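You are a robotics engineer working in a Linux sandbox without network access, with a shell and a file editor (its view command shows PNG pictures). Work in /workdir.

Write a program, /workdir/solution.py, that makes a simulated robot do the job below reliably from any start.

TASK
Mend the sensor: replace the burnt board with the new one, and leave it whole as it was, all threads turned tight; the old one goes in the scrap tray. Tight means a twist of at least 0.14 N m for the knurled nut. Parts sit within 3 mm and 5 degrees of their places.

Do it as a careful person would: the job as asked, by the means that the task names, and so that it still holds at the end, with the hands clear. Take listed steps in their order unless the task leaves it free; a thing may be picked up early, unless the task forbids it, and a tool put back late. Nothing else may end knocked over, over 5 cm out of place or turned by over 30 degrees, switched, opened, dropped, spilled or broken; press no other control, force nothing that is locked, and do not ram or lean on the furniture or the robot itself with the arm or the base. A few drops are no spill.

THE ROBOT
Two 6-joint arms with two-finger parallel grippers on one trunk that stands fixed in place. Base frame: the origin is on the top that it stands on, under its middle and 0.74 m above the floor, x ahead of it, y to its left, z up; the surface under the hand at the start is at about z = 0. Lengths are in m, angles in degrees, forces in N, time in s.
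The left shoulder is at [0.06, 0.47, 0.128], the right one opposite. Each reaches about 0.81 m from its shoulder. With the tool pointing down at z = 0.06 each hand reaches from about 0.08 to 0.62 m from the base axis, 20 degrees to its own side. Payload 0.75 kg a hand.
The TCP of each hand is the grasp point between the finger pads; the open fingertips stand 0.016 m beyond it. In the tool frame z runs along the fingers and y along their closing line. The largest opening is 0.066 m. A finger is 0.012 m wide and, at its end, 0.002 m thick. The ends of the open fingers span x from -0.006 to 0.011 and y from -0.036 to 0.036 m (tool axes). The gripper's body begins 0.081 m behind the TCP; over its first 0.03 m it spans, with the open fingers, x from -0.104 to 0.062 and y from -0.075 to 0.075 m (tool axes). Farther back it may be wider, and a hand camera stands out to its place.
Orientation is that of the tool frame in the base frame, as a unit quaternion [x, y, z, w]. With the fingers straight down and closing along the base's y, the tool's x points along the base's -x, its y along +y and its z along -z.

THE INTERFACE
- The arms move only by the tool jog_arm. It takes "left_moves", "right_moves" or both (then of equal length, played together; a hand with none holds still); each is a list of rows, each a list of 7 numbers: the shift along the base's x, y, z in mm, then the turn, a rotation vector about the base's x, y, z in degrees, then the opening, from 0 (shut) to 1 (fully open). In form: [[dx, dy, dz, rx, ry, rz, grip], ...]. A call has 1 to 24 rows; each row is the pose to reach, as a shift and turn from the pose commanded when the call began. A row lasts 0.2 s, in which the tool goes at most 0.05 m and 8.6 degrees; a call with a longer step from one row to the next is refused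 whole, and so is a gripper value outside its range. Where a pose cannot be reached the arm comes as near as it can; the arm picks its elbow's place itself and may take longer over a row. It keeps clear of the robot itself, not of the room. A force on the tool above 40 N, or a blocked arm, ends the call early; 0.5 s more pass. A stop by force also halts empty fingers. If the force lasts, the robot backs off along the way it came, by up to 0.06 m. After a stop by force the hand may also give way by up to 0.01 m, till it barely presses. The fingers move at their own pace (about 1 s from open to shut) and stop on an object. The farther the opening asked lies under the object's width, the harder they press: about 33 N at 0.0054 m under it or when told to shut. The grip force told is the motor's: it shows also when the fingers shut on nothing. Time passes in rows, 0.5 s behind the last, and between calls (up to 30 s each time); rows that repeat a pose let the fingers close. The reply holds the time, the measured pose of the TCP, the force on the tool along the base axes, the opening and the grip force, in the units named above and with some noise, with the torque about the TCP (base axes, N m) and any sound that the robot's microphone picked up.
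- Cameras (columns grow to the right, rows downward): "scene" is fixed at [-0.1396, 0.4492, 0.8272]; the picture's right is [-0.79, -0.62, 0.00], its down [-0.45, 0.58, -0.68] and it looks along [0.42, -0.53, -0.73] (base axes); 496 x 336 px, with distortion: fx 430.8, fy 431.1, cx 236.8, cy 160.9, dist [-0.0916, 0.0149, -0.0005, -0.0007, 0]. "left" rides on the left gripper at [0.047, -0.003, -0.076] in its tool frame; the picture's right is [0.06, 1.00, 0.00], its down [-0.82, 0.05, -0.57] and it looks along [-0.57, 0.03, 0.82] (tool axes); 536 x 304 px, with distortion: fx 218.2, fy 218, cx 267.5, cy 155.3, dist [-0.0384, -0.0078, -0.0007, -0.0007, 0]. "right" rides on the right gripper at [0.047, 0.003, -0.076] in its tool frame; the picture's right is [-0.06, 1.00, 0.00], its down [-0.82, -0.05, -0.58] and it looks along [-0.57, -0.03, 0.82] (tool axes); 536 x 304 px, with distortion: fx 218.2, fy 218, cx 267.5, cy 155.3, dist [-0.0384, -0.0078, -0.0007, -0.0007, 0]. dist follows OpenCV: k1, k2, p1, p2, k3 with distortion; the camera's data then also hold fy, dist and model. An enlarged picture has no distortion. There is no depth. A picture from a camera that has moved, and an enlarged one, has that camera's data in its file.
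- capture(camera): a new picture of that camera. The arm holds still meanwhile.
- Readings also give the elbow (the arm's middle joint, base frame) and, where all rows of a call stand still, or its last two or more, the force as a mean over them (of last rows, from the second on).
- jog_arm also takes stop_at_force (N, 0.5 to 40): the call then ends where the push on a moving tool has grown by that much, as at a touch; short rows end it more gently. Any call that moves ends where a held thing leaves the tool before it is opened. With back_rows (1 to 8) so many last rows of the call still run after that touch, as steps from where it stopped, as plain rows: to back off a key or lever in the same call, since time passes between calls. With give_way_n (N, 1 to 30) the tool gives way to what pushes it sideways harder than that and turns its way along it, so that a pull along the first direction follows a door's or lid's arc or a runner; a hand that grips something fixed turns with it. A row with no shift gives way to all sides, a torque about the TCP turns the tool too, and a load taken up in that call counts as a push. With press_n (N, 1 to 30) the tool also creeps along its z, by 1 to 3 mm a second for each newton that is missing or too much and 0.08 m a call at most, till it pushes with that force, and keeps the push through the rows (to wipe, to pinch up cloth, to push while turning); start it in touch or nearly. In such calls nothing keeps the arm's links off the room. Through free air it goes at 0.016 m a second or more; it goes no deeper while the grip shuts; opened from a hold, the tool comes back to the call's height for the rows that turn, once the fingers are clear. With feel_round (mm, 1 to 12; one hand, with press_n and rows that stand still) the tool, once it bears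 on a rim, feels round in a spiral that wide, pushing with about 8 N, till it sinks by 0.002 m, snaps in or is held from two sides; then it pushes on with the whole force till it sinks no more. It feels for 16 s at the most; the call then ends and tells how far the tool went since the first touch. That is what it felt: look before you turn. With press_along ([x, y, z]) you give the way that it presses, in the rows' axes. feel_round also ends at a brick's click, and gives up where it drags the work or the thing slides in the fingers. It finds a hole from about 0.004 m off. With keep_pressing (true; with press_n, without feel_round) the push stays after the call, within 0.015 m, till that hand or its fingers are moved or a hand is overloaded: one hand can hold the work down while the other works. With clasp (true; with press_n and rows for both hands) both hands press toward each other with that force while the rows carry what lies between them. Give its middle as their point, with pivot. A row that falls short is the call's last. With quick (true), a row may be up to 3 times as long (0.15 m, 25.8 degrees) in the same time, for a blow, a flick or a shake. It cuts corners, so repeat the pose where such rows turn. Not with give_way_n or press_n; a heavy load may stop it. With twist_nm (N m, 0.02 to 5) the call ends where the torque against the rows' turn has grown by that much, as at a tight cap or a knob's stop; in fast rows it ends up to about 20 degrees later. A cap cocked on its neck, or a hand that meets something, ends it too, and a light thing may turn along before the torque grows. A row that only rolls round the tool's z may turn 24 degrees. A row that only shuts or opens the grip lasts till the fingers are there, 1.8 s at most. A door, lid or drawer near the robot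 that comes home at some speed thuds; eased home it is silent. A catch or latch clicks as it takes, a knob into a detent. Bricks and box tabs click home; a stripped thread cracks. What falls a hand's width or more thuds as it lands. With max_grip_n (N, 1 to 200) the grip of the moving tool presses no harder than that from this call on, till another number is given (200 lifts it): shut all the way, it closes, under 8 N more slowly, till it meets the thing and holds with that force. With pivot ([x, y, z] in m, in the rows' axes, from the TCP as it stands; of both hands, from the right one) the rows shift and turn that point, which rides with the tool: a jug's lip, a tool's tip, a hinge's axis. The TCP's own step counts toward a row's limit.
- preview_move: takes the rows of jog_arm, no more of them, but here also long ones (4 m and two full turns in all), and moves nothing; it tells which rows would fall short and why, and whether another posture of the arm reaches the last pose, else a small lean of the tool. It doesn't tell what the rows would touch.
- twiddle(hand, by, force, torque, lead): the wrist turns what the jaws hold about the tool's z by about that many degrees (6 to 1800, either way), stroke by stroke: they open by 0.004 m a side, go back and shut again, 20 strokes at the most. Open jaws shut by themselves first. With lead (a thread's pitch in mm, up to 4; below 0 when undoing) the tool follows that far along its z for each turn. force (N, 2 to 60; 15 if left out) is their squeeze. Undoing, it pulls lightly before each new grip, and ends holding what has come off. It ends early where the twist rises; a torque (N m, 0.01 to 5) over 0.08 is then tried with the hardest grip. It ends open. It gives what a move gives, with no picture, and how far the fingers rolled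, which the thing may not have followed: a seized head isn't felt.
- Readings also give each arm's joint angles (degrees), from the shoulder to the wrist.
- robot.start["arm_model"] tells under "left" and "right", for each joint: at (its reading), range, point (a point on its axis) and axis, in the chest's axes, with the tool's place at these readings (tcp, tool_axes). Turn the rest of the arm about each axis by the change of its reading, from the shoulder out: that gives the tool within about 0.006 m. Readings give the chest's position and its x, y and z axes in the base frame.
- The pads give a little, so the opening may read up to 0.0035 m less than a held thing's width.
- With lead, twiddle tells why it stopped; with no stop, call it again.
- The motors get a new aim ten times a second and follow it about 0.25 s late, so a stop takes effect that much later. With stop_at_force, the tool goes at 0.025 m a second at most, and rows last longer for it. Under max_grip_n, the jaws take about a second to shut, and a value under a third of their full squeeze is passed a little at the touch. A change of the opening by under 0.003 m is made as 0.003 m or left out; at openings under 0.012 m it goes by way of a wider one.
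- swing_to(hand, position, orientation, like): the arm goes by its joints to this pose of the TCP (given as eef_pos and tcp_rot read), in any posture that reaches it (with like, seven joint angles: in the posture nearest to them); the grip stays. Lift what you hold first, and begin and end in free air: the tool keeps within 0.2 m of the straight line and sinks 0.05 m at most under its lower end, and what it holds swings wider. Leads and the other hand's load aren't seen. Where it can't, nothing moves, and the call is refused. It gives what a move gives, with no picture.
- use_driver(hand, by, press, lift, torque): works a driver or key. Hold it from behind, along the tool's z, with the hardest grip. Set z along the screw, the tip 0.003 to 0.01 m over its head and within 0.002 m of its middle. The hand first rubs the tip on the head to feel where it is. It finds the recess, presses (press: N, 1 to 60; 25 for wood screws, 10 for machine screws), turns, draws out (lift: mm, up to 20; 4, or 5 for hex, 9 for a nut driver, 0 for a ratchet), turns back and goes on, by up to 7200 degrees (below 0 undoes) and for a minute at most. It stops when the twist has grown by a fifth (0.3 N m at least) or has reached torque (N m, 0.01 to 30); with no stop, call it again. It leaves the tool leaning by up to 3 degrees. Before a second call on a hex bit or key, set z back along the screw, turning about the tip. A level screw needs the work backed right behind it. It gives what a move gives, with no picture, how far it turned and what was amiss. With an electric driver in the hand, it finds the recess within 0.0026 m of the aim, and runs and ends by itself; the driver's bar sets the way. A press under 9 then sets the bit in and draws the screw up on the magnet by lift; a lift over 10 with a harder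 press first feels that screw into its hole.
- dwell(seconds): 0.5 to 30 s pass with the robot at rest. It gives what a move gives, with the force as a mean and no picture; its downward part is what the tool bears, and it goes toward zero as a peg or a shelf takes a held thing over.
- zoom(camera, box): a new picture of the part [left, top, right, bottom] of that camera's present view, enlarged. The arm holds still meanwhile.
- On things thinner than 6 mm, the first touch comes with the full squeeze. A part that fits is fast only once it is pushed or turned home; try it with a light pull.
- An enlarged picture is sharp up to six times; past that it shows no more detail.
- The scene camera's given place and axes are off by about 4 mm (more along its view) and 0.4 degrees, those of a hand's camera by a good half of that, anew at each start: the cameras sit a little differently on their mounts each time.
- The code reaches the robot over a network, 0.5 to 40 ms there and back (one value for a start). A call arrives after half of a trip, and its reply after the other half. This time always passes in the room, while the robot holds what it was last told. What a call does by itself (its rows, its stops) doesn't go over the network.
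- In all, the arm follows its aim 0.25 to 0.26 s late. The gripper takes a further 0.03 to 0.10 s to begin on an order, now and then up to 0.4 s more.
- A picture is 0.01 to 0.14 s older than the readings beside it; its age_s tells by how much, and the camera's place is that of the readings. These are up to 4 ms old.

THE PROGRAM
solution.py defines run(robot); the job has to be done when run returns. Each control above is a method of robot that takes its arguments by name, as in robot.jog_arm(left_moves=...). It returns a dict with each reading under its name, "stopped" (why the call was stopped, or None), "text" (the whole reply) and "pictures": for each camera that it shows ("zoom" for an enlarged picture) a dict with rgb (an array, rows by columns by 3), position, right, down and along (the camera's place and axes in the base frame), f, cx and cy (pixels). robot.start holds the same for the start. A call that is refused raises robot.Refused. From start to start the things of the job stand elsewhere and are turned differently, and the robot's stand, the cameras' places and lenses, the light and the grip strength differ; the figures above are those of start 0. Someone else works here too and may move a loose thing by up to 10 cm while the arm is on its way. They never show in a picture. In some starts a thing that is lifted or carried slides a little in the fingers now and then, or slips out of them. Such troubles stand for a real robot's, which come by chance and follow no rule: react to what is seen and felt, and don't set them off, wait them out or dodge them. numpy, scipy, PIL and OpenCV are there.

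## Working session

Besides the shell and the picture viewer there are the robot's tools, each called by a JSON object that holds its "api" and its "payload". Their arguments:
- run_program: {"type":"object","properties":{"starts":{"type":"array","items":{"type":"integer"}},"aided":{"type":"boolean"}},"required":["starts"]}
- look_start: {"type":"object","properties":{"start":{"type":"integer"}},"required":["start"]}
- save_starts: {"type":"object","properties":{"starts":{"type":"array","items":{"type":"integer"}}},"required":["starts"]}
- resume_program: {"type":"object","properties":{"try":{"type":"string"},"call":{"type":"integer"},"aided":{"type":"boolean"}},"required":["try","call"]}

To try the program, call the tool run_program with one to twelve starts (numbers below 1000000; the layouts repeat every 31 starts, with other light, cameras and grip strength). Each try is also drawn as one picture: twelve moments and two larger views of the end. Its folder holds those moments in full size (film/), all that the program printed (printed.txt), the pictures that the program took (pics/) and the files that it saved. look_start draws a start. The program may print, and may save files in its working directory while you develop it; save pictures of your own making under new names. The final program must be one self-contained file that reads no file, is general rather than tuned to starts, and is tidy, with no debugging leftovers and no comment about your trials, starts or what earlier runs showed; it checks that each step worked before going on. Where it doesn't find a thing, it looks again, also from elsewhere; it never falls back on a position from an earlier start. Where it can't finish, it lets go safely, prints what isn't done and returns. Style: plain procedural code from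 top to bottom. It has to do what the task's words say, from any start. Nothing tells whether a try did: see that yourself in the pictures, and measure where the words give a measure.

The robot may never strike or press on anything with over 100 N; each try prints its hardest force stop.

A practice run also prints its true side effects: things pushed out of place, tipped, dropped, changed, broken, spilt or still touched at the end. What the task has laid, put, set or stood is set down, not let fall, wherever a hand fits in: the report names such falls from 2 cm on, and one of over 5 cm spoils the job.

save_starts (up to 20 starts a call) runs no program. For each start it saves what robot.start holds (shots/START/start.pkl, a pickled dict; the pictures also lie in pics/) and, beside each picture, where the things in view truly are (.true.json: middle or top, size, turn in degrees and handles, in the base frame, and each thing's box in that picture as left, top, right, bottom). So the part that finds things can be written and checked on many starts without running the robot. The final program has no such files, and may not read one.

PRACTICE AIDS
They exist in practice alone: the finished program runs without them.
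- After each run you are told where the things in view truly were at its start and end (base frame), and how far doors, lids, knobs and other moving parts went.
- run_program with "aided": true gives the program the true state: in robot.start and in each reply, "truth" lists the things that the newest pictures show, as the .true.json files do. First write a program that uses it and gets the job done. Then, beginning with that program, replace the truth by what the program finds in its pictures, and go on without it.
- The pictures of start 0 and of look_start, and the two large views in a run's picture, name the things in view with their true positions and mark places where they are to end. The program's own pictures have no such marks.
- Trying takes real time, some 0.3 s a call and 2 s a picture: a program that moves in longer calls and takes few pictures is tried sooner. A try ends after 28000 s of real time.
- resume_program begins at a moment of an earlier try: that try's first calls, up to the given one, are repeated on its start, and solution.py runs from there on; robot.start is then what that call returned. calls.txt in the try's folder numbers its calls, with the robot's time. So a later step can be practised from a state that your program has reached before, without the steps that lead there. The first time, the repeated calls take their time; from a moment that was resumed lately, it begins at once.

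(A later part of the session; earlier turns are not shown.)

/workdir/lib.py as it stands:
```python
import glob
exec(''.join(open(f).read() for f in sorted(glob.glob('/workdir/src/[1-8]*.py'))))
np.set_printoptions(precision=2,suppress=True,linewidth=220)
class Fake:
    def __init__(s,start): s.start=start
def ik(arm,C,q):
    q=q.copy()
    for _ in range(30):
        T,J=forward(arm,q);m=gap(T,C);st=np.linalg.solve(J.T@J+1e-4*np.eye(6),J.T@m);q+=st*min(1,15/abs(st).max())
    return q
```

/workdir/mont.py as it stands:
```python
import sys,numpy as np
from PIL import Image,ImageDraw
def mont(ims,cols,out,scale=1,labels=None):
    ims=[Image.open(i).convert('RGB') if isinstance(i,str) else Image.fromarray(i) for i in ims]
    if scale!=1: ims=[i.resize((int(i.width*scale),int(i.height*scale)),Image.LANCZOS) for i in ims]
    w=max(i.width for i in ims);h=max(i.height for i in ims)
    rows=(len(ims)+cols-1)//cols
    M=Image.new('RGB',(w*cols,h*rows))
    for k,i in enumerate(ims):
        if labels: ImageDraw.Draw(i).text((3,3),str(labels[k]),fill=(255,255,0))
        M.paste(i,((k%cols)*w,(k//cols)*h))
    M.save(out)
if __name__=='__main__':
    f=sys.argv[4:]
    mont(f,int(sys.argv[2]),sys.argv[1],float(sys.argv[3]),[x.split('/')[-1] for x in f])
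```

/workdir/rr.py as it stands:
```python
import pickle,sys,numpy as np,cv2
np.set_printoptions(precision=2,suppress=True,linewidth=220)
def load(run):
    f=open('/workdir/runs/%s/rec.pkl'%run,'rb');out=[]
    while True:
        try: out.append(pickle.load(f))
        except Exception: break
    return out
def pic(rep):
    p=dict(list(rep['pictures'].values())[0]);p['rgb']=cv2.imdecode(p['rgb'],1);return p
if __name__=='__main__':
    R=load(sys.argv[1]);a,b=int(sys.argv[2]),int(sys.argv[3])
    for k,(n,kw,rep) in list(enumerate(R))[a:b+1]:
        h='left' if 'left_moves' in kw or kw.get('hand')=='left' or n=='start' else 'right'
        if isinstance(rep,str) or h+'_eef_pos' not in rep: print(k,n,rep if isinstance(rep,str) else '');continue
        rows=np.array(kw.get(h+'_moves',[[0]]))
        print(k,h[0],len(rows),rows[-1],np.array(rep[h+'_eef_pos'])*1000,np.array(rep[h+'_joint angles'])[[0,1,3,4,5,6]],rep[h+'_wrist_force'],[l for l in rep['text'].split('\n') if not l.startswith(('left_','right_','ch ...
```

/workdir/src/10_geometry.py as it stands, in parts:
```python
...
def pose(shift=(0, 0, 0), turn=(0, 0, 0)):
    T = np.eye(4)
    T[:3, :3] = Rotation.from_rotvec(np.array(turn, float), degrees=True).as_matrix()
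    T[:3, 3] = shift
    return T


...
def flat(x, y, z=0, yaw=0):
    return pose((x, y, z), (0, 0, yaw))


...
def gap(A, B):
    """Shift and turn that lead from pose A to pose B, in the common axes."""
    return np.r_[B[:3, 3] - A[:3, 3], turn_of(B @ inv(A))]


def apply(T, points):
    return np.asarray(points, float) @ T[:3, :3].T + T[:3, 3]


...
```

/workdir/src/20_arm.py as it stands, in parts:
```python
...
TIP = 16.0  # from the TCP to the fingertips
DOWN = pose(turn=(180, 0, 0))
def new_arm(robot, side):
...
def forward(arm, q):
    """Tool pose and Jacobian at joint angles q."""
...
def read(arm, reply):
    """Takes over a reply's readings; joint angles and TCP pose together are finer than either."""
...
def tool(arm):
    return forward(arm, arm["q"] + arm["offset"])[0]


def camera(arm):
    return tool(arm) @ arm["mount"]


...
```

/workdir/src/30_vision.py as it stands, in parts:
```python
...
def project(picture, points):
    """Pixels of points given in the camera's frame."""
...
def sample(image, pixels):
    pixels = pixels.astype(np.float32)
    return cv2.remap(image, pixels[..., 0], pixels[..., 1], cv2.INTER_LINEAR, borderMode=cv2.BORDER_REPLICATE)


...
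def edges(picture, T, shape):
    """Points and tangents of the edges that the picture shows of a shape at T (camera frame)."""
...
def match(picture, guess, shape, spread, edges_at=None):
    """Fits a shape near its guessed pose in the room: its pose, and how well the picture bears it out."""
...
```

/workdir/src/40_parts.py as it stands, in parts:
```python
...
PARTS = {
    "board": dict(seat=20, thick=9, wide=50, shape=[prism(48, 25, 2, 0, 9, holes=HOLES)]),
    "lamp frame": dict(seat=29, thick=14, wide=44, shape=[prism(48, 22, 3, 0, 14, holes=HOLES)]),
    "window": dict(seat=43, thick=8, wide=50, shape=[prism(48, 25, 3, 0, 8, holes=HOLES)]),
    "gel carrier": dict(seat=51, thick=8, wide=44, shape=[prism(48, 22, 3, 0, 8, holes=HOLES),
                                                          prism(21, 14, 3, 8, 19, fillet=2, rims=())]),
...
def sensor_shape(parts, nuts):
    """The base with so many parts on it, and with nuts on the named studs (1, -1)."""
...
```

View /workdir/tmp/m1.png

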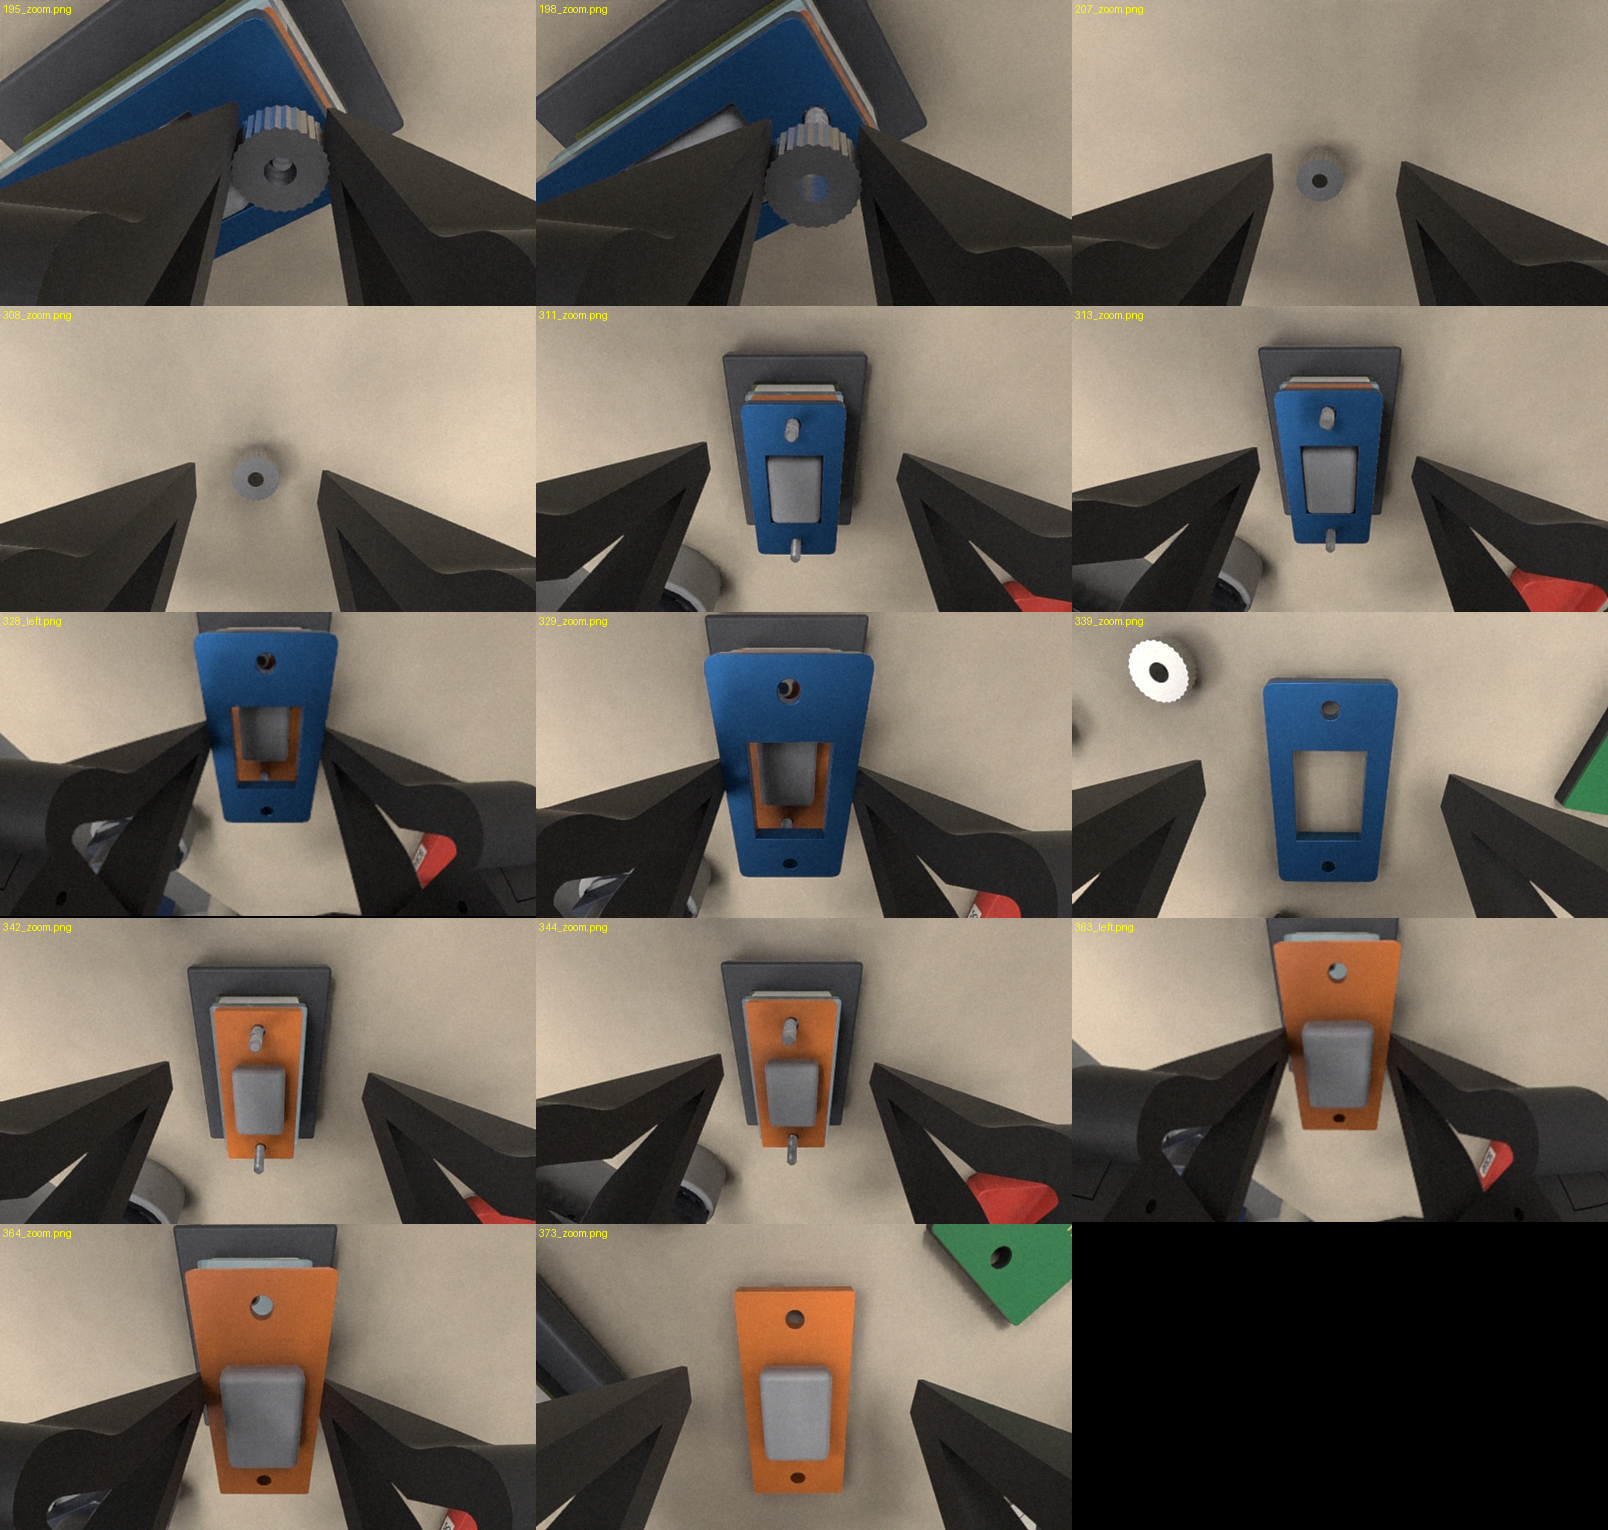

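View /workdir/tmp/m2.png

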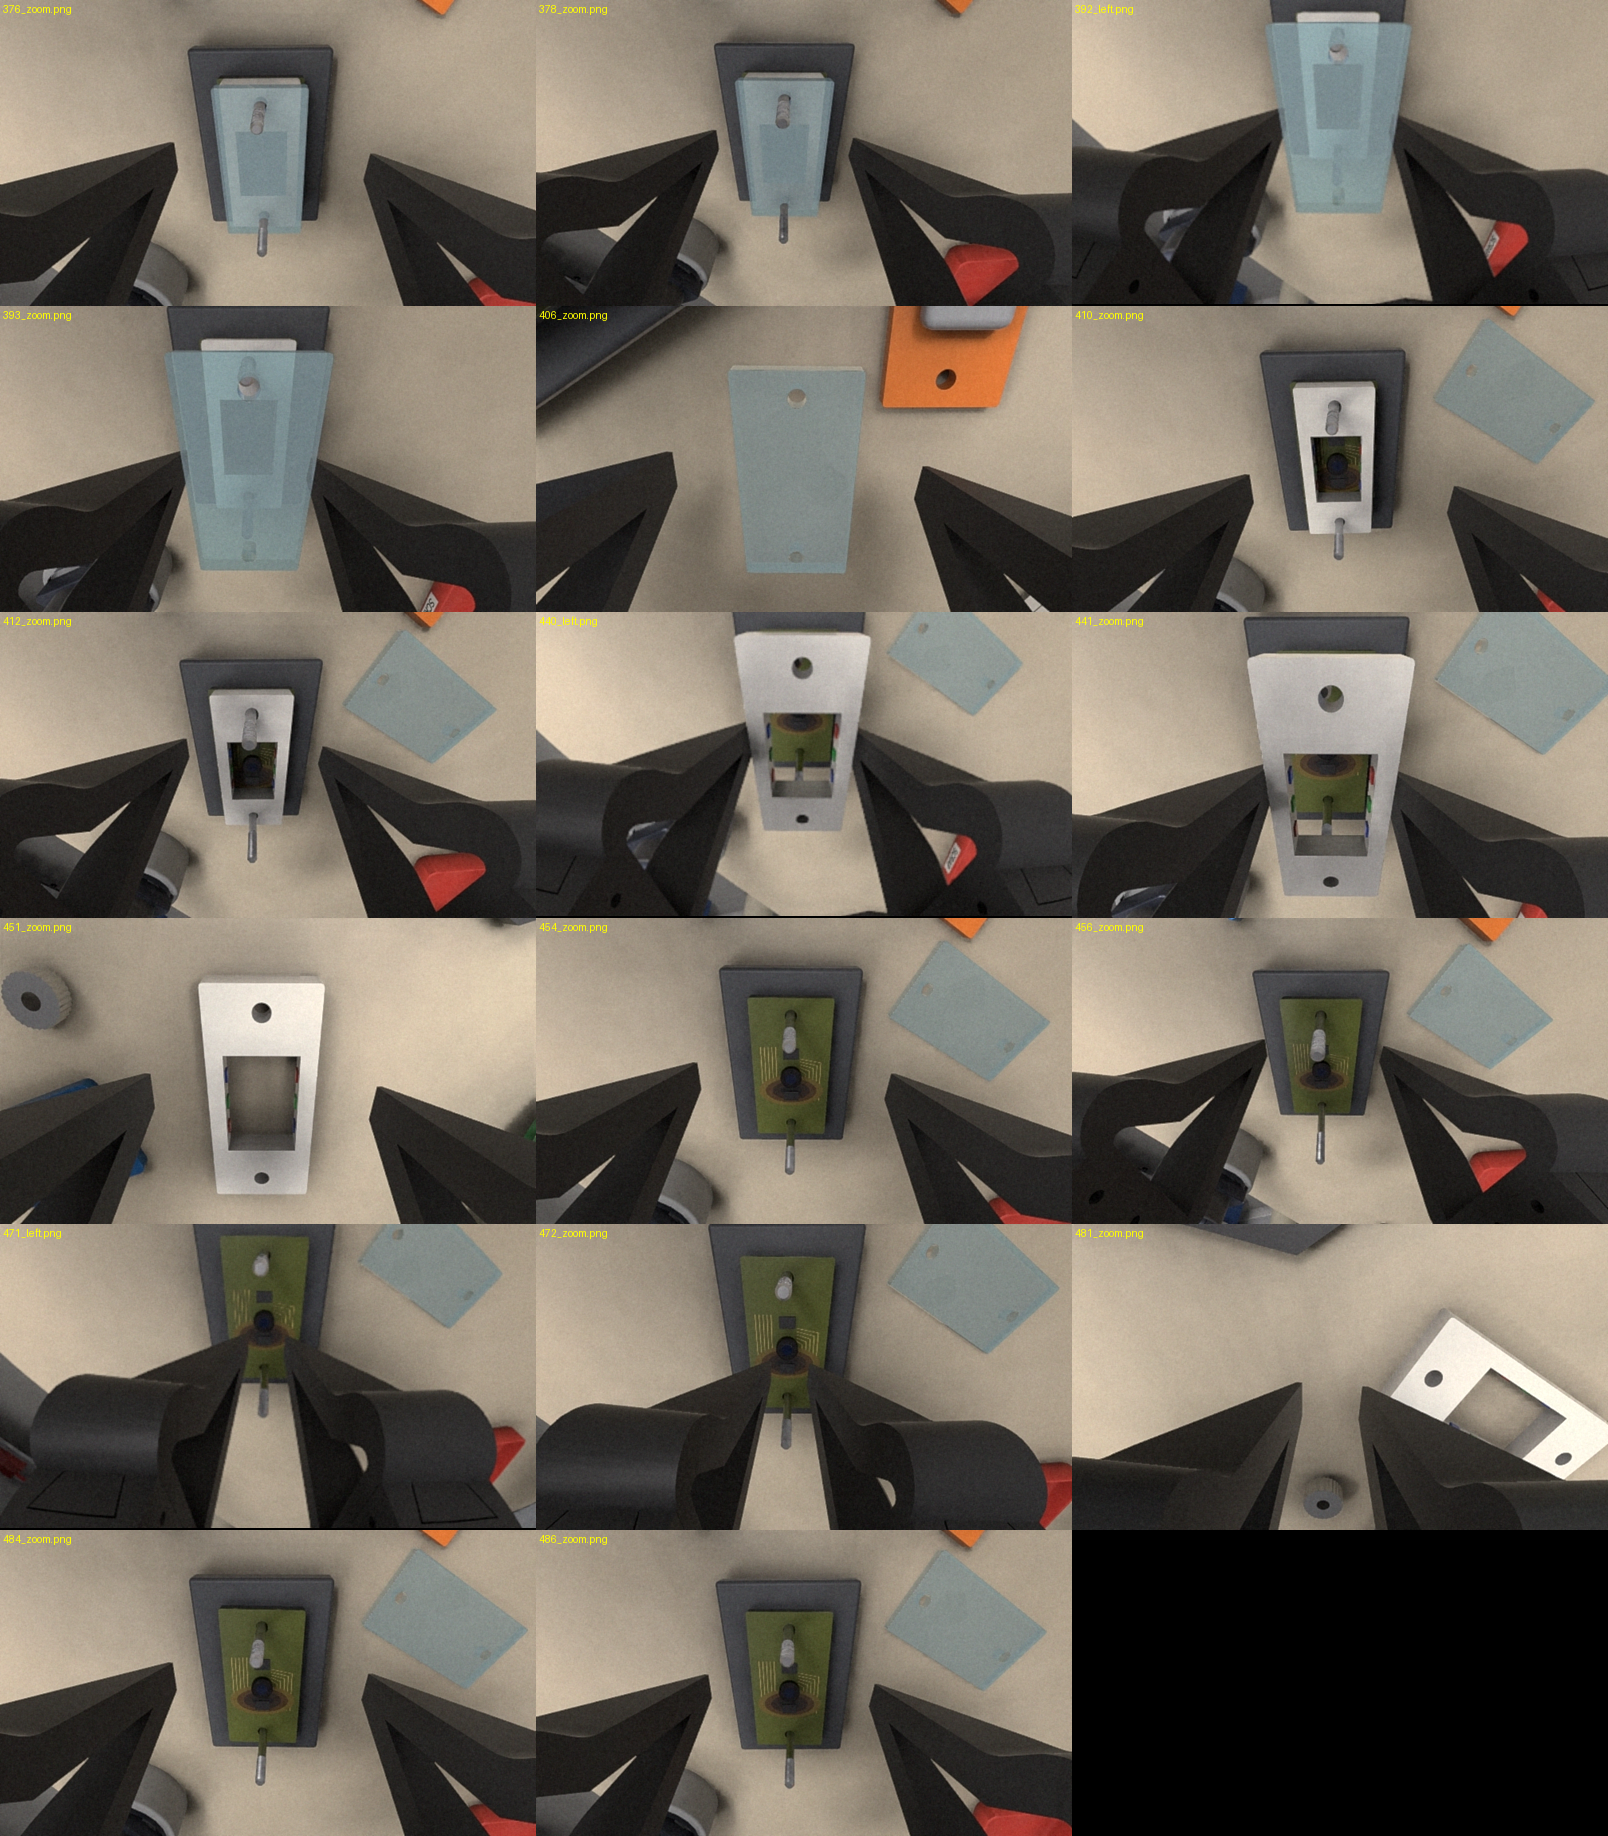

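```bash
cd /workdir && cat > a13.py <<'E'
from lib import *
import rr,pickle,sys
arm,S,G=pickle.load(open('runs/012_start0/state109.pkl','rb'))
R=rr.load('014_start0')
C=forward(arm,arm['order'])[0]
lo,hi=int(sys.argv[1]),int(sys.argv[2])
q0=arm['q'];o0=arm['order']
for k,(n,kw,rep) in enumerate(R):
    if n!='jog_arm': continue
    r=np.array(kw['left_moves'][-1]);p=C[:3,3]+r[:3];C=pose(turn=r[3:6])@C;C[:3,3]=p
    read(arm,rep);qc=ik(arm,C,arm['q'])
    if lo<=k<=hi: print(k,len(kw['left_moves']),'dord',qc-o0,'dq',arm['q']-q0,'o-q',qc-arm['q'],tool(arm)[:3,3].round(1))
    q0=arm['q'];o0=qc
E
python3 a13.py 1 14; python3 a13.py 28 45;python3 a13.py 216 244
```

```text
1 9 dord [ -0.   -0.   -0.    0.    0.  164.8] dq [  0.06   0.03   0.23   0.16  -0.41 164.5 ] o-q [-0.01 -0.6   0.45  0.03 -0.94  0.47] [204.8  97.6 102.4]
2 1 dord [-0.11  1.56  0.93 -0.09 -0.95  0.27] dq [-0.01  0.6   0.89 -0.01 -1.1   0.49] o-q [-0.11  0.37  0.49 -0.05 -0.79  0.26] [204.4  98.9  94. ]
3 1 dord [-0.08  0.28 -1.08 -0.15  0.66 -0.43] dq [-0.01  0.44 -0.42  0.    0.59 -0.21] o-q [-0.18  0.21 -0.17 -0.2  -0.72  0.04] [204.5  98.9  92.9]
4 1 dord [-0.09  0.13 -0.19 -0.11  0.16  0.25] dq [-0.07  0.13 -0.15 -0.19  0.02  0.11] o-q [-0.2   0.21 -0.2  -0.12 -0.58  0.17] [205.7  98.7  92.8]
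5 1 dord [ 0.    0.09 -0.16  0.51  0.31 -0.  ] dq [-0.03  0.11 -0.22  0.21  0.4   0.11] o-q [-0.17  0.19 -0.14  0.18 -0.67  0.06] [205.2  98.7  93. ]
6 1 dord [ 0.    0.1  -0.13 -0.31  0.18 -0.29] dq [ 0.    0.14 -0.16 -0.09  0.38  0.01] o-q [-0.17  0.15 -0.12 -0.05 -0.87 -0.24] [205.2  99.4  92.8]
7 1 dord [-0.    0.06 -0.11  0.   -0.   -0.14] dq [-0.14  0.02 -0.07  0.1   0.01 -0.73] o-q [-0.03  0.19 -0.16 -0.15 -0.88  0.35] [206.   99.3  93. ]
8 1 dord [ 0.    0.08 -0.11  0.67  0.19  0.61] dq [-0.01  0.16 -0.28  0.2   0.39  0.81] o-q [-0.02  0.12  0.01  0.32 -1.07  0.15] [205.5  98.9  93.2]
9 1 dord [ 0.16  0.07 -0.12 -0.5   0.   -0.68] dq [ 0.08  0.11 -0.2  -0.11  0.03 -0.41] o-q [ 0.06  0.08  0.09 -0.07 -1.1  -0.13] [205.6  98.   93.5]
10 1 dord [-0.    0.07  0.   -0.06  0.53 -0.  ] dq [ 0.01  0.08 -0.02 -0.08  0.46 -0.09] o-q [ 0.05  0.06  0.11 -0.04 -1.03 -0.04] [205.2  99.5  93. ]
11 1 dord [ 0.    0.   -0.03 -0.   -0.69  0.39] dq [ 0.    0.01 -0.04 -0.   -0.44 -0.08] o-q [ 0.05  0.05  0.12 -0.04 -1.27  0.43] [205.9  97.9  93.1]
12 1 dord [-0.   -0.   -0.    0.    0.78  0.18] dq [ 0.02 -0.01  0.01 -0.1   0.1   0.59] o-q [ 0.03  0.06  0.11  0.06 -0.59  0.02] [205.9  98.3  93.1]
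13 1 dord [ 0.    0.    0.   -0.    0.16 -0.61] dq [-0.   -0.01  0.02  0.2   0.41 -0.52] o-q [ 0.03  0.06  0.09 -0.14 -0.85 -0.07] [204.8  99.6  93. ]
14 1 dord [-0.05 -0.53  0.24  0.3  -0.28  0.2 ] dq [-0.02  0.01  0.09  0.06 -0.21 -0.01] o-q [ 0.   -0.47  0.23  0.1  -0.93  0.14] [204.8  99.4  92.5]
28 2 dord [  0.96   2.22 -11.92   0.48  10.49   0.7 ] dq [  1.1    1.94 -11.23   0.41  10.42   0.7 ] o-q [-0.23  0.93 -0.31  0.18 -1.11 -0.46] [ 88.  238.  127.1]
29 15 dord [ -6.79  39.89 -44.79  -0.74   4.15 -91.49] dq [ -6.89  40.76 -44.98  -0.49   4.08 -91.9 ] o-q [-0.13  0.06 -0.12 -0.07 -1.04 -0.05] [169.3  34.1 104.2]
30 1 dord [0.37 0.12 1.   0.76 0.   0.52] dq [ 0.    0.37 -0.05  0.52  0.34  0.3 ] o-q [ 0.24 -0.18  0.93  0.17 -1.38  0.17] [167.3  34.7 101.5]
31 1 dord [ 0.09 -0.    0.    0.23 -0.27  0.  ] dq [ 0.02 -0.02  0.02  0.19  0.03 -0.01] o-q [ 0.31 -0.16  0.91  0.22 -1.69  0.18] [166.5  34.7 101.6]
32 3 dord [ 0.26 -1.19  2.39 -0.99 -3.57  0.69] dq [ 0.46  0.02  2.61 -0.72 -3.9   0.5 ] o-q [ 0.11 -1.37  0.68 -0.05 -1.36  0.37] [165.4  34.1  88.4]
33 1 dord [-0.28 -0.13 -0.96  0.52  0.61  0.12] dq [ 0.05 -0.14  0.02  0.43  0.15  0.19] o-q [-0.22 -1.36 -0.3   0.04 -0.9   0.3 ] [163.6  34.2  89.4]
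34 1 dord [-0.13 -0.   -0.1  -0.73 -0.46 -0.34] dq [-0.22 -0.11 -0.05 -0.6  -0.27 -0.17] o-q [-0.12 -1.25 -0.35 -0.09 -1.09  0.13] [167.5  33.9  90.6]
35 1 dord [ 0.24  1.24 -0.    0.8   0.39 -0.  ] dq [ 0.09 -0.01  0.02  0.48  0.21 -0.01] o-q [ 0.03  0.   -0.36  0.23 -0.92  0.14] [165.1  34.2  90.5]
36 1 dord [ 0.    0.06  0.   -0.6  -0.46  0.  ] dq [-0.02  0.01 -0.02  0.   -0.22 -0.01] o-q [ 0.05  0.05 -0.34 -0.37 -1.16  0.14] [165.4  33.4  90.6]
37 1 dord [-0.    0.07  0.   -0.12  0.47 -0.  ] dq [ 0.02  0.03  0.   -0.37 -0.01  0.03] o-q [ 0.03  0.09 -0.35 -0.12 -0.69  0.11] [166.4  33.6  90.3]
38 1 dord [ 0.   -0.    0.    0.5   0.17  0.28] dq [ 0.03 -0.01 -0.09  0.08  0.5   0.37] o-q [-0.    0.11 -0.25  0.3  -1.02  0.03] [165.7  34.7  90.9]
39 1 dord [-0.    0.1  -0.    0.06 -0.71 -0.21] dq [-0.04 -0.01 -0.04  0.38 -0.51 -0.2 ] o-q [ 0.04  0.22 -0.22 -0.03 -1.22  0.01] [165.3  32.6  91.2]
40 1 dord [ 0.    0.09  0.88 -0.39  0.75 -0.1 ] dq [ 0.01  0.18 -0.04 -0.26  0.57 -0.29] o-q [ 0.03  0.13  0.71 -0.16 -1.04  0.2 ] [165.6  34.6  90. ]
41 1 dord [ 0.    0.   -0.    0.01 -0.67  0.28] dq [ 0.02  0.2   0.02 -0.11 -0.16  0.4 ] o-q [ 0.02 -0.08  0.68 -0.04 -1.54  0.08] [165.9  34.4  88.2]
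42 1 dord [ 0.   -1.23 -0.96  0.3   0.51 -0.22] dq [-0.01  0.01 -0.27  0.1   0.   -0.09] o-q [ 0.02 -1.32 -0.    0.16 -1.04 -0.05] [166.   33.   89.5]
43 1 dord [ 0.   -0.06  0.   -0.    0.32 -0.09] dq [ 0.   -0.05  0.    0.   -0.01  0.  ] o-q [ 0.02 -1.33 -0.    0.16 -0.71 -0.14] [165.9  32.9  89.9]
44 1 dord [ 0.    0.    0.    0.    0.32 -0.09] dq [ 0.   -0.01 -0.06  0.17  0.52 -0.03] o-q [ 0.02 -1.31  0.06 -0.01 -0.92 -0.21] [165.   34.2  90.3]
45 1 dord [-0.06  0.7   0.13  0.   -0.28  0.3 ] dq [ 0.01 -0.02 -0.01  0.14 -0.09 -0.19] o-q [-0.05 -0.59  0.2  -0.15 -1.11  0.28] [164.6  33.7  90.5]
216 12 dord [  8.35 -20.96  26.03   0.95  -8.31 -54.62] dq [  8.49 -20.69  24.33   1.02  -8.58 -55.08] o-q [ 0.12 -1.39  0.67  0.   -1.11 -0.17] [203.2  89.6 151.4]
218 3 dord [ 1.49  7.83  5.29 -1.03 -9.16  2.93] dq [ 1.63  5.89  5.72 -0.8  -9.14  2.38] o-q [-0.02  0.55  0.25 -0.23 -1.13  0.38] [195.3  85.2  81.2]
220 1 dord [ 0.85  1.65  0.13  2.31 -3.74  0.24] dq [ 0.76  1.79  0.14  1.7  -3.68  0.71] o-q [ 0.07  0.41  0.23  0.37 -1.19 -0.09] [188.4  71.9  67.9]
221 1 dord [ 0.29  0.4  -0.98 -0.52 -0.44  0.  ] dq [ 0.05  0.26  0.07  0.1  -0.65 -0.22] o-q [ 0.31  0.55 -0.82 -0.25 -0.98  0.13] [188.3  70.3  65.8]
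222 1 dord [ 0.24  0.19 -0.15 -0.17  0.59  0.11] dq [ 0.15  0.34 -0.47 -0.22  0.54 -0.08] o-q [ 0.4   0.4  -0.49 -0.2  -0.93  0.31] [188.1  69.7  65.4]
223 1 dord [ 0.17  0.13 -0.11 -0.14  0.14  0.23] dq [ 0.22  0.   -0.02  0.   -0.01 -0.01] o-q [ 0.34  0.53 -0.58 -0.34 -0.77  0.55] [186.5  69.   65.5]
224 1 dord [-0.    0.14 -0.1  -0.25  0.17  0.29] dq [ 0.1   0.11 -0.06 -0.29  0.32  0.39] o-q [ 0.24  0.56 -0.63 -0.29 -0.93  0.45] [186.4  69.9  65. ]
225 1 dord [-0.    0.1  -0.15 -0.18  0.    0.19] dq [ 0.13  0.22 -0.38 -0.18  0.1   0.2 ] o-q [ 0.11  0.44 -0.4  -0.3  -1.02  0.44] [186.5  68.3  65.1]
226 1 dord [ 0.    0.07 -0.07 -0.29  0.34  0.22] dq [-0.02  0.2  -0.13 -0.21  0.38  0.42] o-q [ 0.13  0.31 -0.34 -0.38 -1.07  0.24] [187.   69.3  64.2]
227 1 dord [ 0.    0.   -0.17 -0.08  0.25  0.  ] dq [ 0.   -0.01  0.01 -0.11 -0.08  0.17] o-q [ 0.13  0.32 -0.52 -0.35 -0.75  0.07] [187.3  69.2  64.2]
228 1 dord [ 0.25 -0.   -0.11 -0.12  0.2  -0.  ] dq [ 0.11  0.01 -0.04 -0.29  0.17  0.02] o-q [ 0.27  0.3  -0.59 -0.18 -0.71  0.06] [187.3  69.6  64.3]
229 1 dord [ 0.    0.   -0.11  0.    0.1   0.18] dq [ 0.14  0.02 -0.05 -0.    0.11 -0.02] o-q [ 0.13  0.28 -0.65 -0.18 -0.73  0.26] [186.3  69.4  64.4]
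230 4 dord [ 0.01  2.    1.28 -0.34 -1.78  0.35] dq [ 0.05  1.48  0.83 -0.61 -1.62  0.21] o-q [ 0.09  0.8  -0.21  0.09 -0.89  0.4 ] [187.4  70.9  49.7]
231 1 dord [ 0.    0.   -0.97  0.68 -0.32  0.2 ] dq [ 0.02  0.48 -0.68  0.62 -0.19  0.22] o-q [ 0.07  0.32 -0.5   0.15 -1.02  0.38] [186.7  66.4  49.3]
232 1 dord [-0.05 -1.29  0.   -0.72  1.31  0.  ] dq [-0.01 -0.   -0.08 -0.4   1.13  0.09] o-q [ 0.03 -0.96 -0.43 -0.17 -0.84  0.29] [186.9  70.1  49.7]
233 1 dord [-0.   -0.    0.    0.   -0.84 -0.03] dq [ 0.01 -0.02 -0.09 -0.08 -0.7   0.01] o-q [ 0.02 -0.94 -0.34 -0.09 -0.98  0.26] [187.9  67.3  50.3]
234 1 dord [ 0.    0.    0.78  0.42  0.9  -0.  ] dq [-0.   -0.05  0.03  0.09  0.68  0.21] o-q [ 0.02 -0.89  0.41  0.24 -0.76  0.05] [187.   69.6  50.5]
235 1 dord [ 0.    0.    0.   -0.   -0.7  -0.31] dq [-0.01  0.    0.02  0.4  -0.11 -0.2 ] o-q [ 0.03 -0.89  0.39 -0.15 -1.35 -0.06] [185.9  69.   50.3]
236 1 dord [ 0.   -0.    0.   -0.38 -0.13 -0.05] dq [ 0.02 -0.02  0.11 -0.11 -0.4  -0.1 ] o-q [ 0.01 -0.87  0.28 -0.42 -1.07 -0.01] [186.4  68.3  50. ]
237 1 dord [-0.05 -0.    0.   -0.2   0.6   0.  ] dq [-0.06  0.01  0.07 -0.5   0.47 -0.11] o-q [ 0.03 -0.88  0.21 -0.12 -0.94  0.11] [187.7  70.9  49.6]
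238 1 dord [ 0.    0.   -0.7   0.76 -0.85  0.21] dq [ 0.05  0.   -0.69  0.5  -0.28  0.21] o-q [-0.02 -0.88  0.21  0.14 -1.52  0.1 ] [187.4  65.5  52.8]
239 1 dord [-0.    1.25  1.15 -0.71  0.95 -0.2 ] dq [-0.05  0.16  0.87 -0.19  0.14 -0.4 ] o-q [ 0.02  0.21  0.49 -0.38 -0.71  0.3 ] [186.5  71.4  47.6]
240 1 dord [ 0.   -1.28 -1.07  0.02 -0.96  0.21] dq [-0.06  0.05 -0.54 -0.22 -0.23  0.09] o-q [ 0.08 -1.11 -0.05 -0.13 -1.45  0.42] [188.8  68.   49.8]
241 1 dord [ 0.22 -0.07  0.95  0.49  0.85  0.12] dq [ 0.1  -0.02  0.33  0.09  0.32  0.38] o-q [ 0.2  -1.16  0.57  0.26 -0.91  0.15] [186.9  70.6  48.4]
242 1 dord [-0.   -0.14 -0.63  0.06 -0.67 -0.3 ] dq [ 0.15 -0.02  0.01  0.21 -0.28  0.01] o-q [ 0.05 -1.28 -0.07  0.11 -1.3  -0.16] [185.5  69.2  48.5]
243 1 dord [ 0.11  0.93  0.52 -0.2   0.16  0.27] dq [-0.   -0.03  0.15 -0.   -0.22 -0.  ] o-q [ 0.16 -0.32  0.29 -0.1  -0.91  0.12] [185.5  69.3  48. ]
244 2 dord [-0.  0.  0. -0.  0. -0.] dq [ 0.02 -0.01  0.08  0.02  0.1   0.  ] o-q [ 0.13 -0.31  0.21 -0.11 -1.01  0.11] [185.   70.   47.6]
```

```bash
cd /workdir && cat > a14.py <<'E'
from lib import *
import rr,pickle,sys
R=rr.load('011_start0')[:42]+rr.load('012_start0')[1:]+rr.load('014_start0')[1:275]
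arm=new_arm(Fake(R[0][2]),'left')
C=forward(arm,arm['order'])[0]
q0=arm['q'];o0=arm['order'];D=[]
for k,(n,kw,rep) in enumerate(R):
    if n!='jog_arm': continue
    r=np.array(kw['left_moves'][-1]);p=C[:3,3]+r[:3];C=pose(turn=r[3:6])@C;C[:3,3]=p
    read(arm,rep);qc=ik(arm,C,arm['q'])
    if arm['width']>25 and r[6]>0.3 and len(kw['left_moves'])==1 and abs(qc-o0).max()<3: D.append((qc-o0,arm['q']-q0,qc-q0,qc-arm['q']))
    q0=arm['q'];o0=qc
D=np.array(D);print(len(D))
from PIL import Image,ImageDraw
im=Image.new('RGB',(1500,1000),'white');d=ImageDraw.Draw(im)
for j in range(6):
    ox,oy=250+500*(j%3),250+500*(j//3);c=np.median(D[:,3,j]);sc=240/(2 if j in(1,2) else 1.2)
    for v in np.arange(-2,2.1,0.2):
        if abs(v*sc)<245: d.line([ox+v*sc,oy-240,ox+v*sc,oy+240],fill=(230,230,230));d.line([ox-240,oy+v*sc,ox+240,oy+v*sc],fill=(230,230,230))
    d.line([ox-240,oy,ox+240,oy],fill='black');d.line([ox,oy-240,ox,oy+240],fill='black');d.text((ox-240,oy-240),'j%d c=%.2f'%(j,c),fill='black')
    for do,dq,e0,e1 in D[:,:,j]:
        x,y=ox+(e0-c)*sc,oy-dq*sc;d.ellipse([x-2,y-2,x+2,y+2],fill='red' if abs(do)<0.02 else 'green' if abs(do)<0.35 else 'blue')
im.save('tmp/m.png')
E
python3 a14.py
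```

```text
185
```

View /workdir/tmp/m.png

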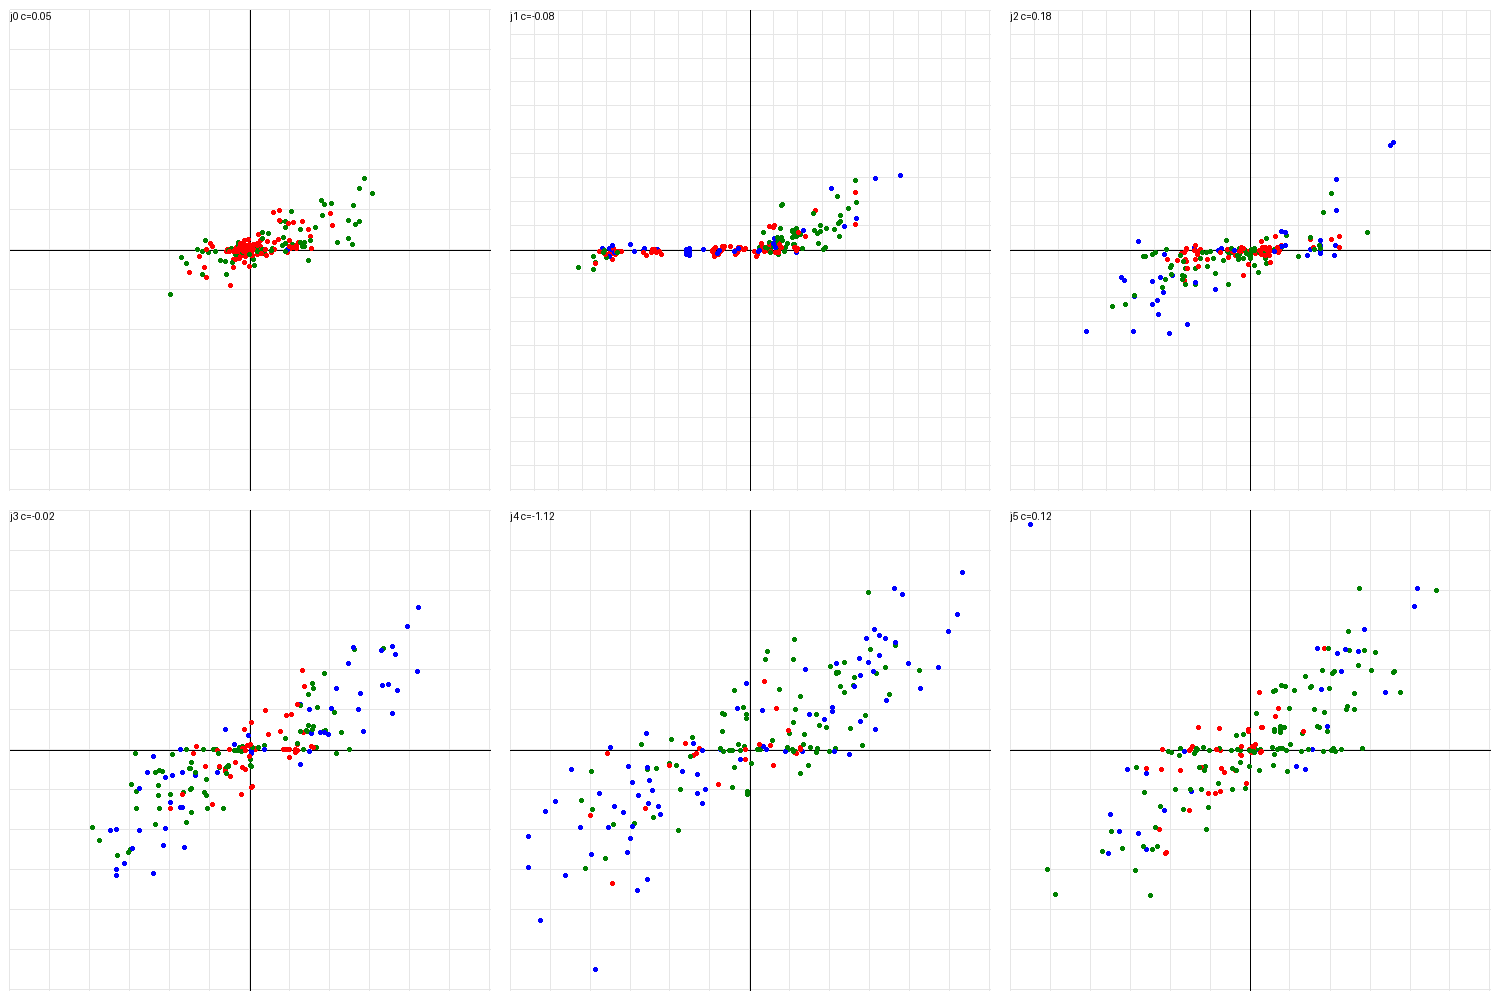

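```bash
cd /workdir && python3 a13.py 78 96; python3 rr.py 014_start0 84 95 | cut -c1-200;  python3 rr.py 014_start0 274 275 | cut -c1-400
```

```text
78 2 dord [ 0. -0.  0. -0.  0. -5.] dq [ 0.04  0.02 -0.05 -0.04  0.1  -5.63] o-q [ 0.08 -0.56  0.13  0.08 -1.3  -1.4 ] [166.1  35.2  90.4]
79 16 dord [  0.    -0.     0.    -0.     0.   333.32] dq [ -0.04  -0.09  -0.06   0.14   0.11 331.41] o-q [ 0.12 -0.46  0.19 -0.06 -1.41  0.51] [166.   35.2  91.4]
80 16 dord [  -0.    0.   -0.    0.    0. -330.] dq [   0.07    0.01   -0.02   -0.13   -0.3  -329.19] o-q [ 0.05 -0.47  0.2   0.07 -1.11 -0.3 ] [166.1  34.1  91.4]
81 16 dord [  0.  -0.   0.  -0.  -0. 330.] dq [  0.12  -0.09   0.01   0.04  -0.31 329.31] o-q [-0.07 -0.38  0.19  0.03 -0.8   0.39] [165.4  32.8  92.1]
82 16 dord [   0.    0.   -0.    0.    0. -330.] dq [  -0.03    0.02   -0.01   -0.14    0.38 -329.3 ] o-q [-0.04 -0.4   0.2   0.17 -1.18 -0.3 ] [165.7  34.2  92. ]
83 16 dord [  0.  -0.   0.  -0.  -0. 330.] dq [ -0.01  -0.1   -0.05   0.12   0.17 329.2 ] o-q [-0.03 -0.3   0.26  0.05 -1.35  0.49] [165.4  34.4  93.1]
84 16 dord [   0.    0.   -0.    0.    0. -330.] dq [  -0.04    0.02    0.05   -0.01   -0.37 -329.22] o-q [ 0.02 -0.32  0.21  0.07 -0.98 -0.29] [166.   33.4  92.7]
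85 16 dord [ -0.  -0.   0.  -0.  -0. 330.] dq [  0.06  -0.09  -0.03   0.11   0.02 329.31] o-q [-0.04 -0.23  0.24 -0.04 -1.    0.4 ] [165.3  33.1  93.5]
86 16 dord [   0.    0.   -0.    0.    0. -330.] dq [   0.02    0.05   -0.17   -0.2     0.41 -328.9 ] o-q [-0.07 -0.28  0.41  0.16 -1.41 -0.7 ] [165.5  33.8  94. ]
87 1 dord [-0.14  0.39  0.31  0.14 -0.19  1.39] dq [ 0.    0.06  0.01  0.12 -0.34  0.6 ] o-q [-0.21  0.06  0.71  0.18 -1.27  0.08] [165.4  32.6  93.5]
88 1 dord [-0.08  0.13  0.14  0.    0.41  0.07] dq [-0.04  0.08  0.47 -0.04 -0.01  0.18] o-q [-0.25  0.11  0.39  0.22 -0.85 -0.03] [165.2  35.1  90.6]
89 1 dord [ 0.   -1.32 -0.95 -0.   -0.77  0.  ] dq [-0.11 -0.02 -0.23 -0.   -0.15  0.11] o-q [-0.14 -1.19 -0.34  0.22 -1.47 -0.14] [166.5  33.6  91.9]
90 1 dord [ 0.21 -0.    0.    0.07  0.65 -0.27] dq [-0.08 -0.01 -0.16  0.1   0.18 -0.21] o-q [ 0.15 -1.18 -0.18  0.19 -1.   -0.2 ] [166.8  33.5  92.7]
91 1 dord [ 0.08  1.18  0.56  0.08  0.08 -0.13] dq [-0.01 -0.   -0.01  0.12  0.08 -0.28] o-q [ 0.24  0.01  0.4   0.15 -1.   -0.05] [166.4  33.6  92.8]
92 1 dord [ 0.07  0.09  0.09 -0.    0.    0.19] dq [ 0.04 -0.02  0.12  0.   -0.08 -0.01] o-q [ 0.27  0.12  0.36  0.14 -0.93  0.15] [166.   33.9  92.4]
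93 1 dord [-0.18 -0.73 -0.47 -0.15 -0.27 -0.27] dq [ 0.02  0.   -0.33 -0.08  0.3   0.01] o-q [ 0.07 -0.61  0.22  0.07 -1.5  -0.13] [166.3  33.3  94. ]
94 16 dord [  0.  -0.   0.  -0.   0. 330.] dq [  0.29  -0.18   0.13  -0.03  -0.5  328.98] o-q [-0.22 -0.43  0.09  0.1  -1.    0.89] [164.5  31.7  94.8]
95 16 dord [   0.    0.    0.    0.   -0. -330.] dq [  -0.24    0.01   -0.03   -0.11    0.28 -328.6 ] o-q [ 0.02 -0.43  0.12  0.21 -1.28 -0.52] [166.5  33.   94.9]
96 1 dord [-0.    0.57  0.36  0.14  0.   -0.1 ] dq [ 0.    0.09  0.04  0.09 -0.17 -0.51] o-q [ 0.02  0.04  0.45  0.26 -1.1  -0.11] [166.3  32.6  94. ]
84 l 16 [-0.04 -0.    0.    1.69  0.52 29.95  0.48] [165.7  38.5  90.2] [  74.7   21.1   87.7    3.5   72.2 -166.1] [0.9, -2.6, 0.5] ["left joints allow a turn about the tool's z of: [0.0, -340.0]"]
85 l 16 [  0.04   0.    -0.    -1.69  -0.52 -29.95   0.  ] [165.   38.2  91.1] [ 74.8  21.1  87.7   3.6  72.2 163.2] [0.8, -1.1, 2.2] ["left joints allow a turn about the tool's z of: [330.0, -10.0]"]
86 l 16 [-0.04 -0.    0.    1.69  0.52 29.95  0.48] [165.2  38.9  91.5] [  74.8   21.1   87.5    3.4   72.6 -165.7] [-1.5, 7.6, -1.9] ["left joints allow a turn about the tool's z of: [0.0, -340.0]"]
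87 l 1 [ 0.33  1.31 -4.57  0.54  0.27  1.59  0.48] [165.1  37.7  91. ] [  74.8   21.1   87.5    3.5   72.3 -165.1] [-0.1, 0.2, 2.7] ["left joints allow a turn about the tool's z of: [10.0, -340.0]"]
88 l 1 [-0.06  2.33 -1.71  0.66  0.19  0.12  0.48] [164.9  40.2  88.1] [  74.8   21.2   88.     3.5   72.3 -164.9] [0.4, -1.9, 2.5] ["left joints allow a turn about the tool's z of: [10.0, -340.0]"]
89 l 1 [ 2.3  -8.09 15.12 -2.93 -0.83  0.05  0.48] [166.2  38.8  89.4] [  74.7   21.2   87.7    3.5   72.1 -164.8] [0.3, -2.7, -3.6] ["left joints allow a turn about the tool's z of: [10.0, -340.0]"]
90 l 1 [-2.52  1.69 -0.05  0.59  0.24 -0.5   0.48] [166.5  38.6  90.3] [  74.6   21.2   87.6    3.6   72.3 -165. ] [0.0, -0.8, -4.6] ["left joints allow a turn about the tool's z of: [10.0, -340.0]"]
91 l 1 [ -1.87   3.49 -12.02   1.73   0.55  -0.19   0.48] [166.1  38.7  90.4] [  74.6   21.2   87.6    3.7   72.4 -165.3] [0.6, -1.3, 2.5] ["left joints allow a turn about the tool's z of: [10.0, -340
92 l 1 [-0.65  0.38 -1.13  0.18  0.05  0.12  0.48] [165.7  39.   90. ] [  74.6   21.2   87.7    3.7   72.3 -165.3] [0.4, -3.1, 3.1] ["left joints allow a turn about the tool's z of: [10.0, -340.0]"]
93 l 1 [ 2.87 -3.2   7.97 -1.39 -0.54 -0.12  0.48] [166.   38.4  91.6] [  74.6   21.2   87.4    3.6   72.6 -165.3] [-0.8, 4.3, -1.5] ["left joints allow a turn about the tool's z of: [10.0, -340.0]"]
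94 l 16 [  0.04   0.    -0.    -1.66  -0.88 -29.94   0.  ] [164.3  36.8  92.3] [ 74.9  21.   87.5   3.6  72.1 163.7] [-1.5, 3.4, 0.0] ["left joints allow a turn about the tool's z of: [340.0, -10.0]"]
95 l 16 [-0.04 -0.    0.    1.66  0.88 29.94  0.48] [166.2  38.1  92.4] [  74.7   21.    87.5    3.5   72.4 -164.9] [-1.5, 4.6, -1.3] ["left joints allow a turn about the tool's z of: [10.0, -340.0]"]
274 l 2 [ 0.  0.  0. -0. -0.  0.  0.] [184.4  74.6  35.3] [ 71.2  20.5 100.3   3.3  60.4 -50.8] [-1.8, 3.7, 0.1] ["left joints allow a turn about the tool's z of: [120.0, -220.0]"]
275 l 15 [-0.33 -2.04 78.32 -0.86  0.56 -0.64  0.  ] [183.9  71.8  94.3] [ 71.1  16.5  94.    3.5  71.4 -50.9] [-0.2, 2.1, -0.7] ["left joints allow a turn about the tool's z of: [120.0, -220.0]", 'stopped in row 14 (left hand): the held thing left the tool; the commanded pose is now the measured one']
```

```bash
cd /workdir && cat >> lib.py <<'E'
import pickle,rr
from mont import mont
def pictures_of(run,state,first=None):
    arm=pickle.load(open('/workdir/runs/'+state+'.pkl','rb'))[0]
    out={}
    for k,(n,kw,rep) in enumerate(rr.load(run)):
        if isinstance(rep,str): continue
        if arm['side']+'_eef_pos' in rep: read(arm,rep)
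        if n in('zoom','capture'):
            p=rr.pic(rep);p.update(pose=camera(arm),q=arm['q'],mount=arm['mount'],width=arm['width'],held=None,tool=tool(arm),truth=rep.get('truth'));out[k]=p
    return arm,out
def overlay(pic,T,shape,scale=2,color=(255,0,255)):
    im=cv2.resize(pic['rgb'],None,fx=scale,fy=scale,interpolation=cv2.INTER_CUBIC)
    p,t=edges(pic,T,shape)
    for u,v in (project(pic,apply(T,p))+0.5)*scale-0.5: cv2.circle(im,(int(round(u)),int(round(v))),0,color,-1)
    return im
def topview(pic,T,z,a=55,b=32,s=10):
    X,Y=np.meshgrid(np.arange(-a,a,1/s),np.arange(-b,b,1/s))
    im=sample(pic['rgb'],project(pic,apply(T,np.stack([X,Y,0*X+z],-1))))
    for x in range(-50,51,10): 
        for y in range(-30,31,5): cv2.drawMarker(im,(int((x+a)*s),int((y+b)*s)),(255,0,255),cv2.MARKER_CROSS,5)
    return im
E
cat > a15.py <<'E'
from lib import *
arm,P=pictures_of('014_start0','011_start0/state')
print(list(P))
ks=list(P)
ims=[]
for name,k in (('bezel',ks[7]),('gel carrier',ks[12]),('window',ks[17]),('lamp frame',ks[22])):
    p=P[k];part=PARTS[name];d={'bezel':1.5,'gel carrier':2.5,'window':1.5,'lamp frame':5}[name]
    g=p['tool']@inv(flat(3,0,d+TIP)@DOWN)
    f=match(p,g,part['shape'],(3,1,1.5,1,2,1));print(name,f['score'],gap(np.eye(4),inv(g)@f['pose']))
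    ims.append(topview(p,f['seen'],part['thick'],s=7))
p=P[ks[24]];S=flat(182,65,0,62)
f=match(p,S,sensor_shape(1,()),(3,3,3,1,1,2));print(f['score'],gap(S,f['pose']));ims.append(topview(p,f['seen'],29,s=7))
ims.append(overlay(p,f['seen'],sensor_shape(1,()),3)[80:80+448*2:2,400:400+770*1][:448])
mont(ims,2,'tmp/m.png')
E
python3 a15.py
```

```text
[16, 18, 27, 119, 122, 124, 139, 140, 149, 152, 154, 172, 173, 182, 185, 187, 200, 201, 214, 217, 219, 246, 247, 257, 260, 262, 276, 277, 286, 289, 291]
bezel 0.8767378926277161 [-0.19 -0.47  0.6  -0.05 -0.48  3.45]
gel carrier 0.8857115507125854 [-1.48 -0.65  1.49 -0.4  -0.52  3.85]
window 0.6959128975868225 [-1.23 -0.45  1.37 -0.05 -0.08  3.23]
lamp frame 0.7296561598777771 [-0.65 -0.5   3.73 -0.31 -0.39  3.17]
0.7380149364471436 [ 1.21  1.57  1.42  0.29 -0.35 -0.44]
```

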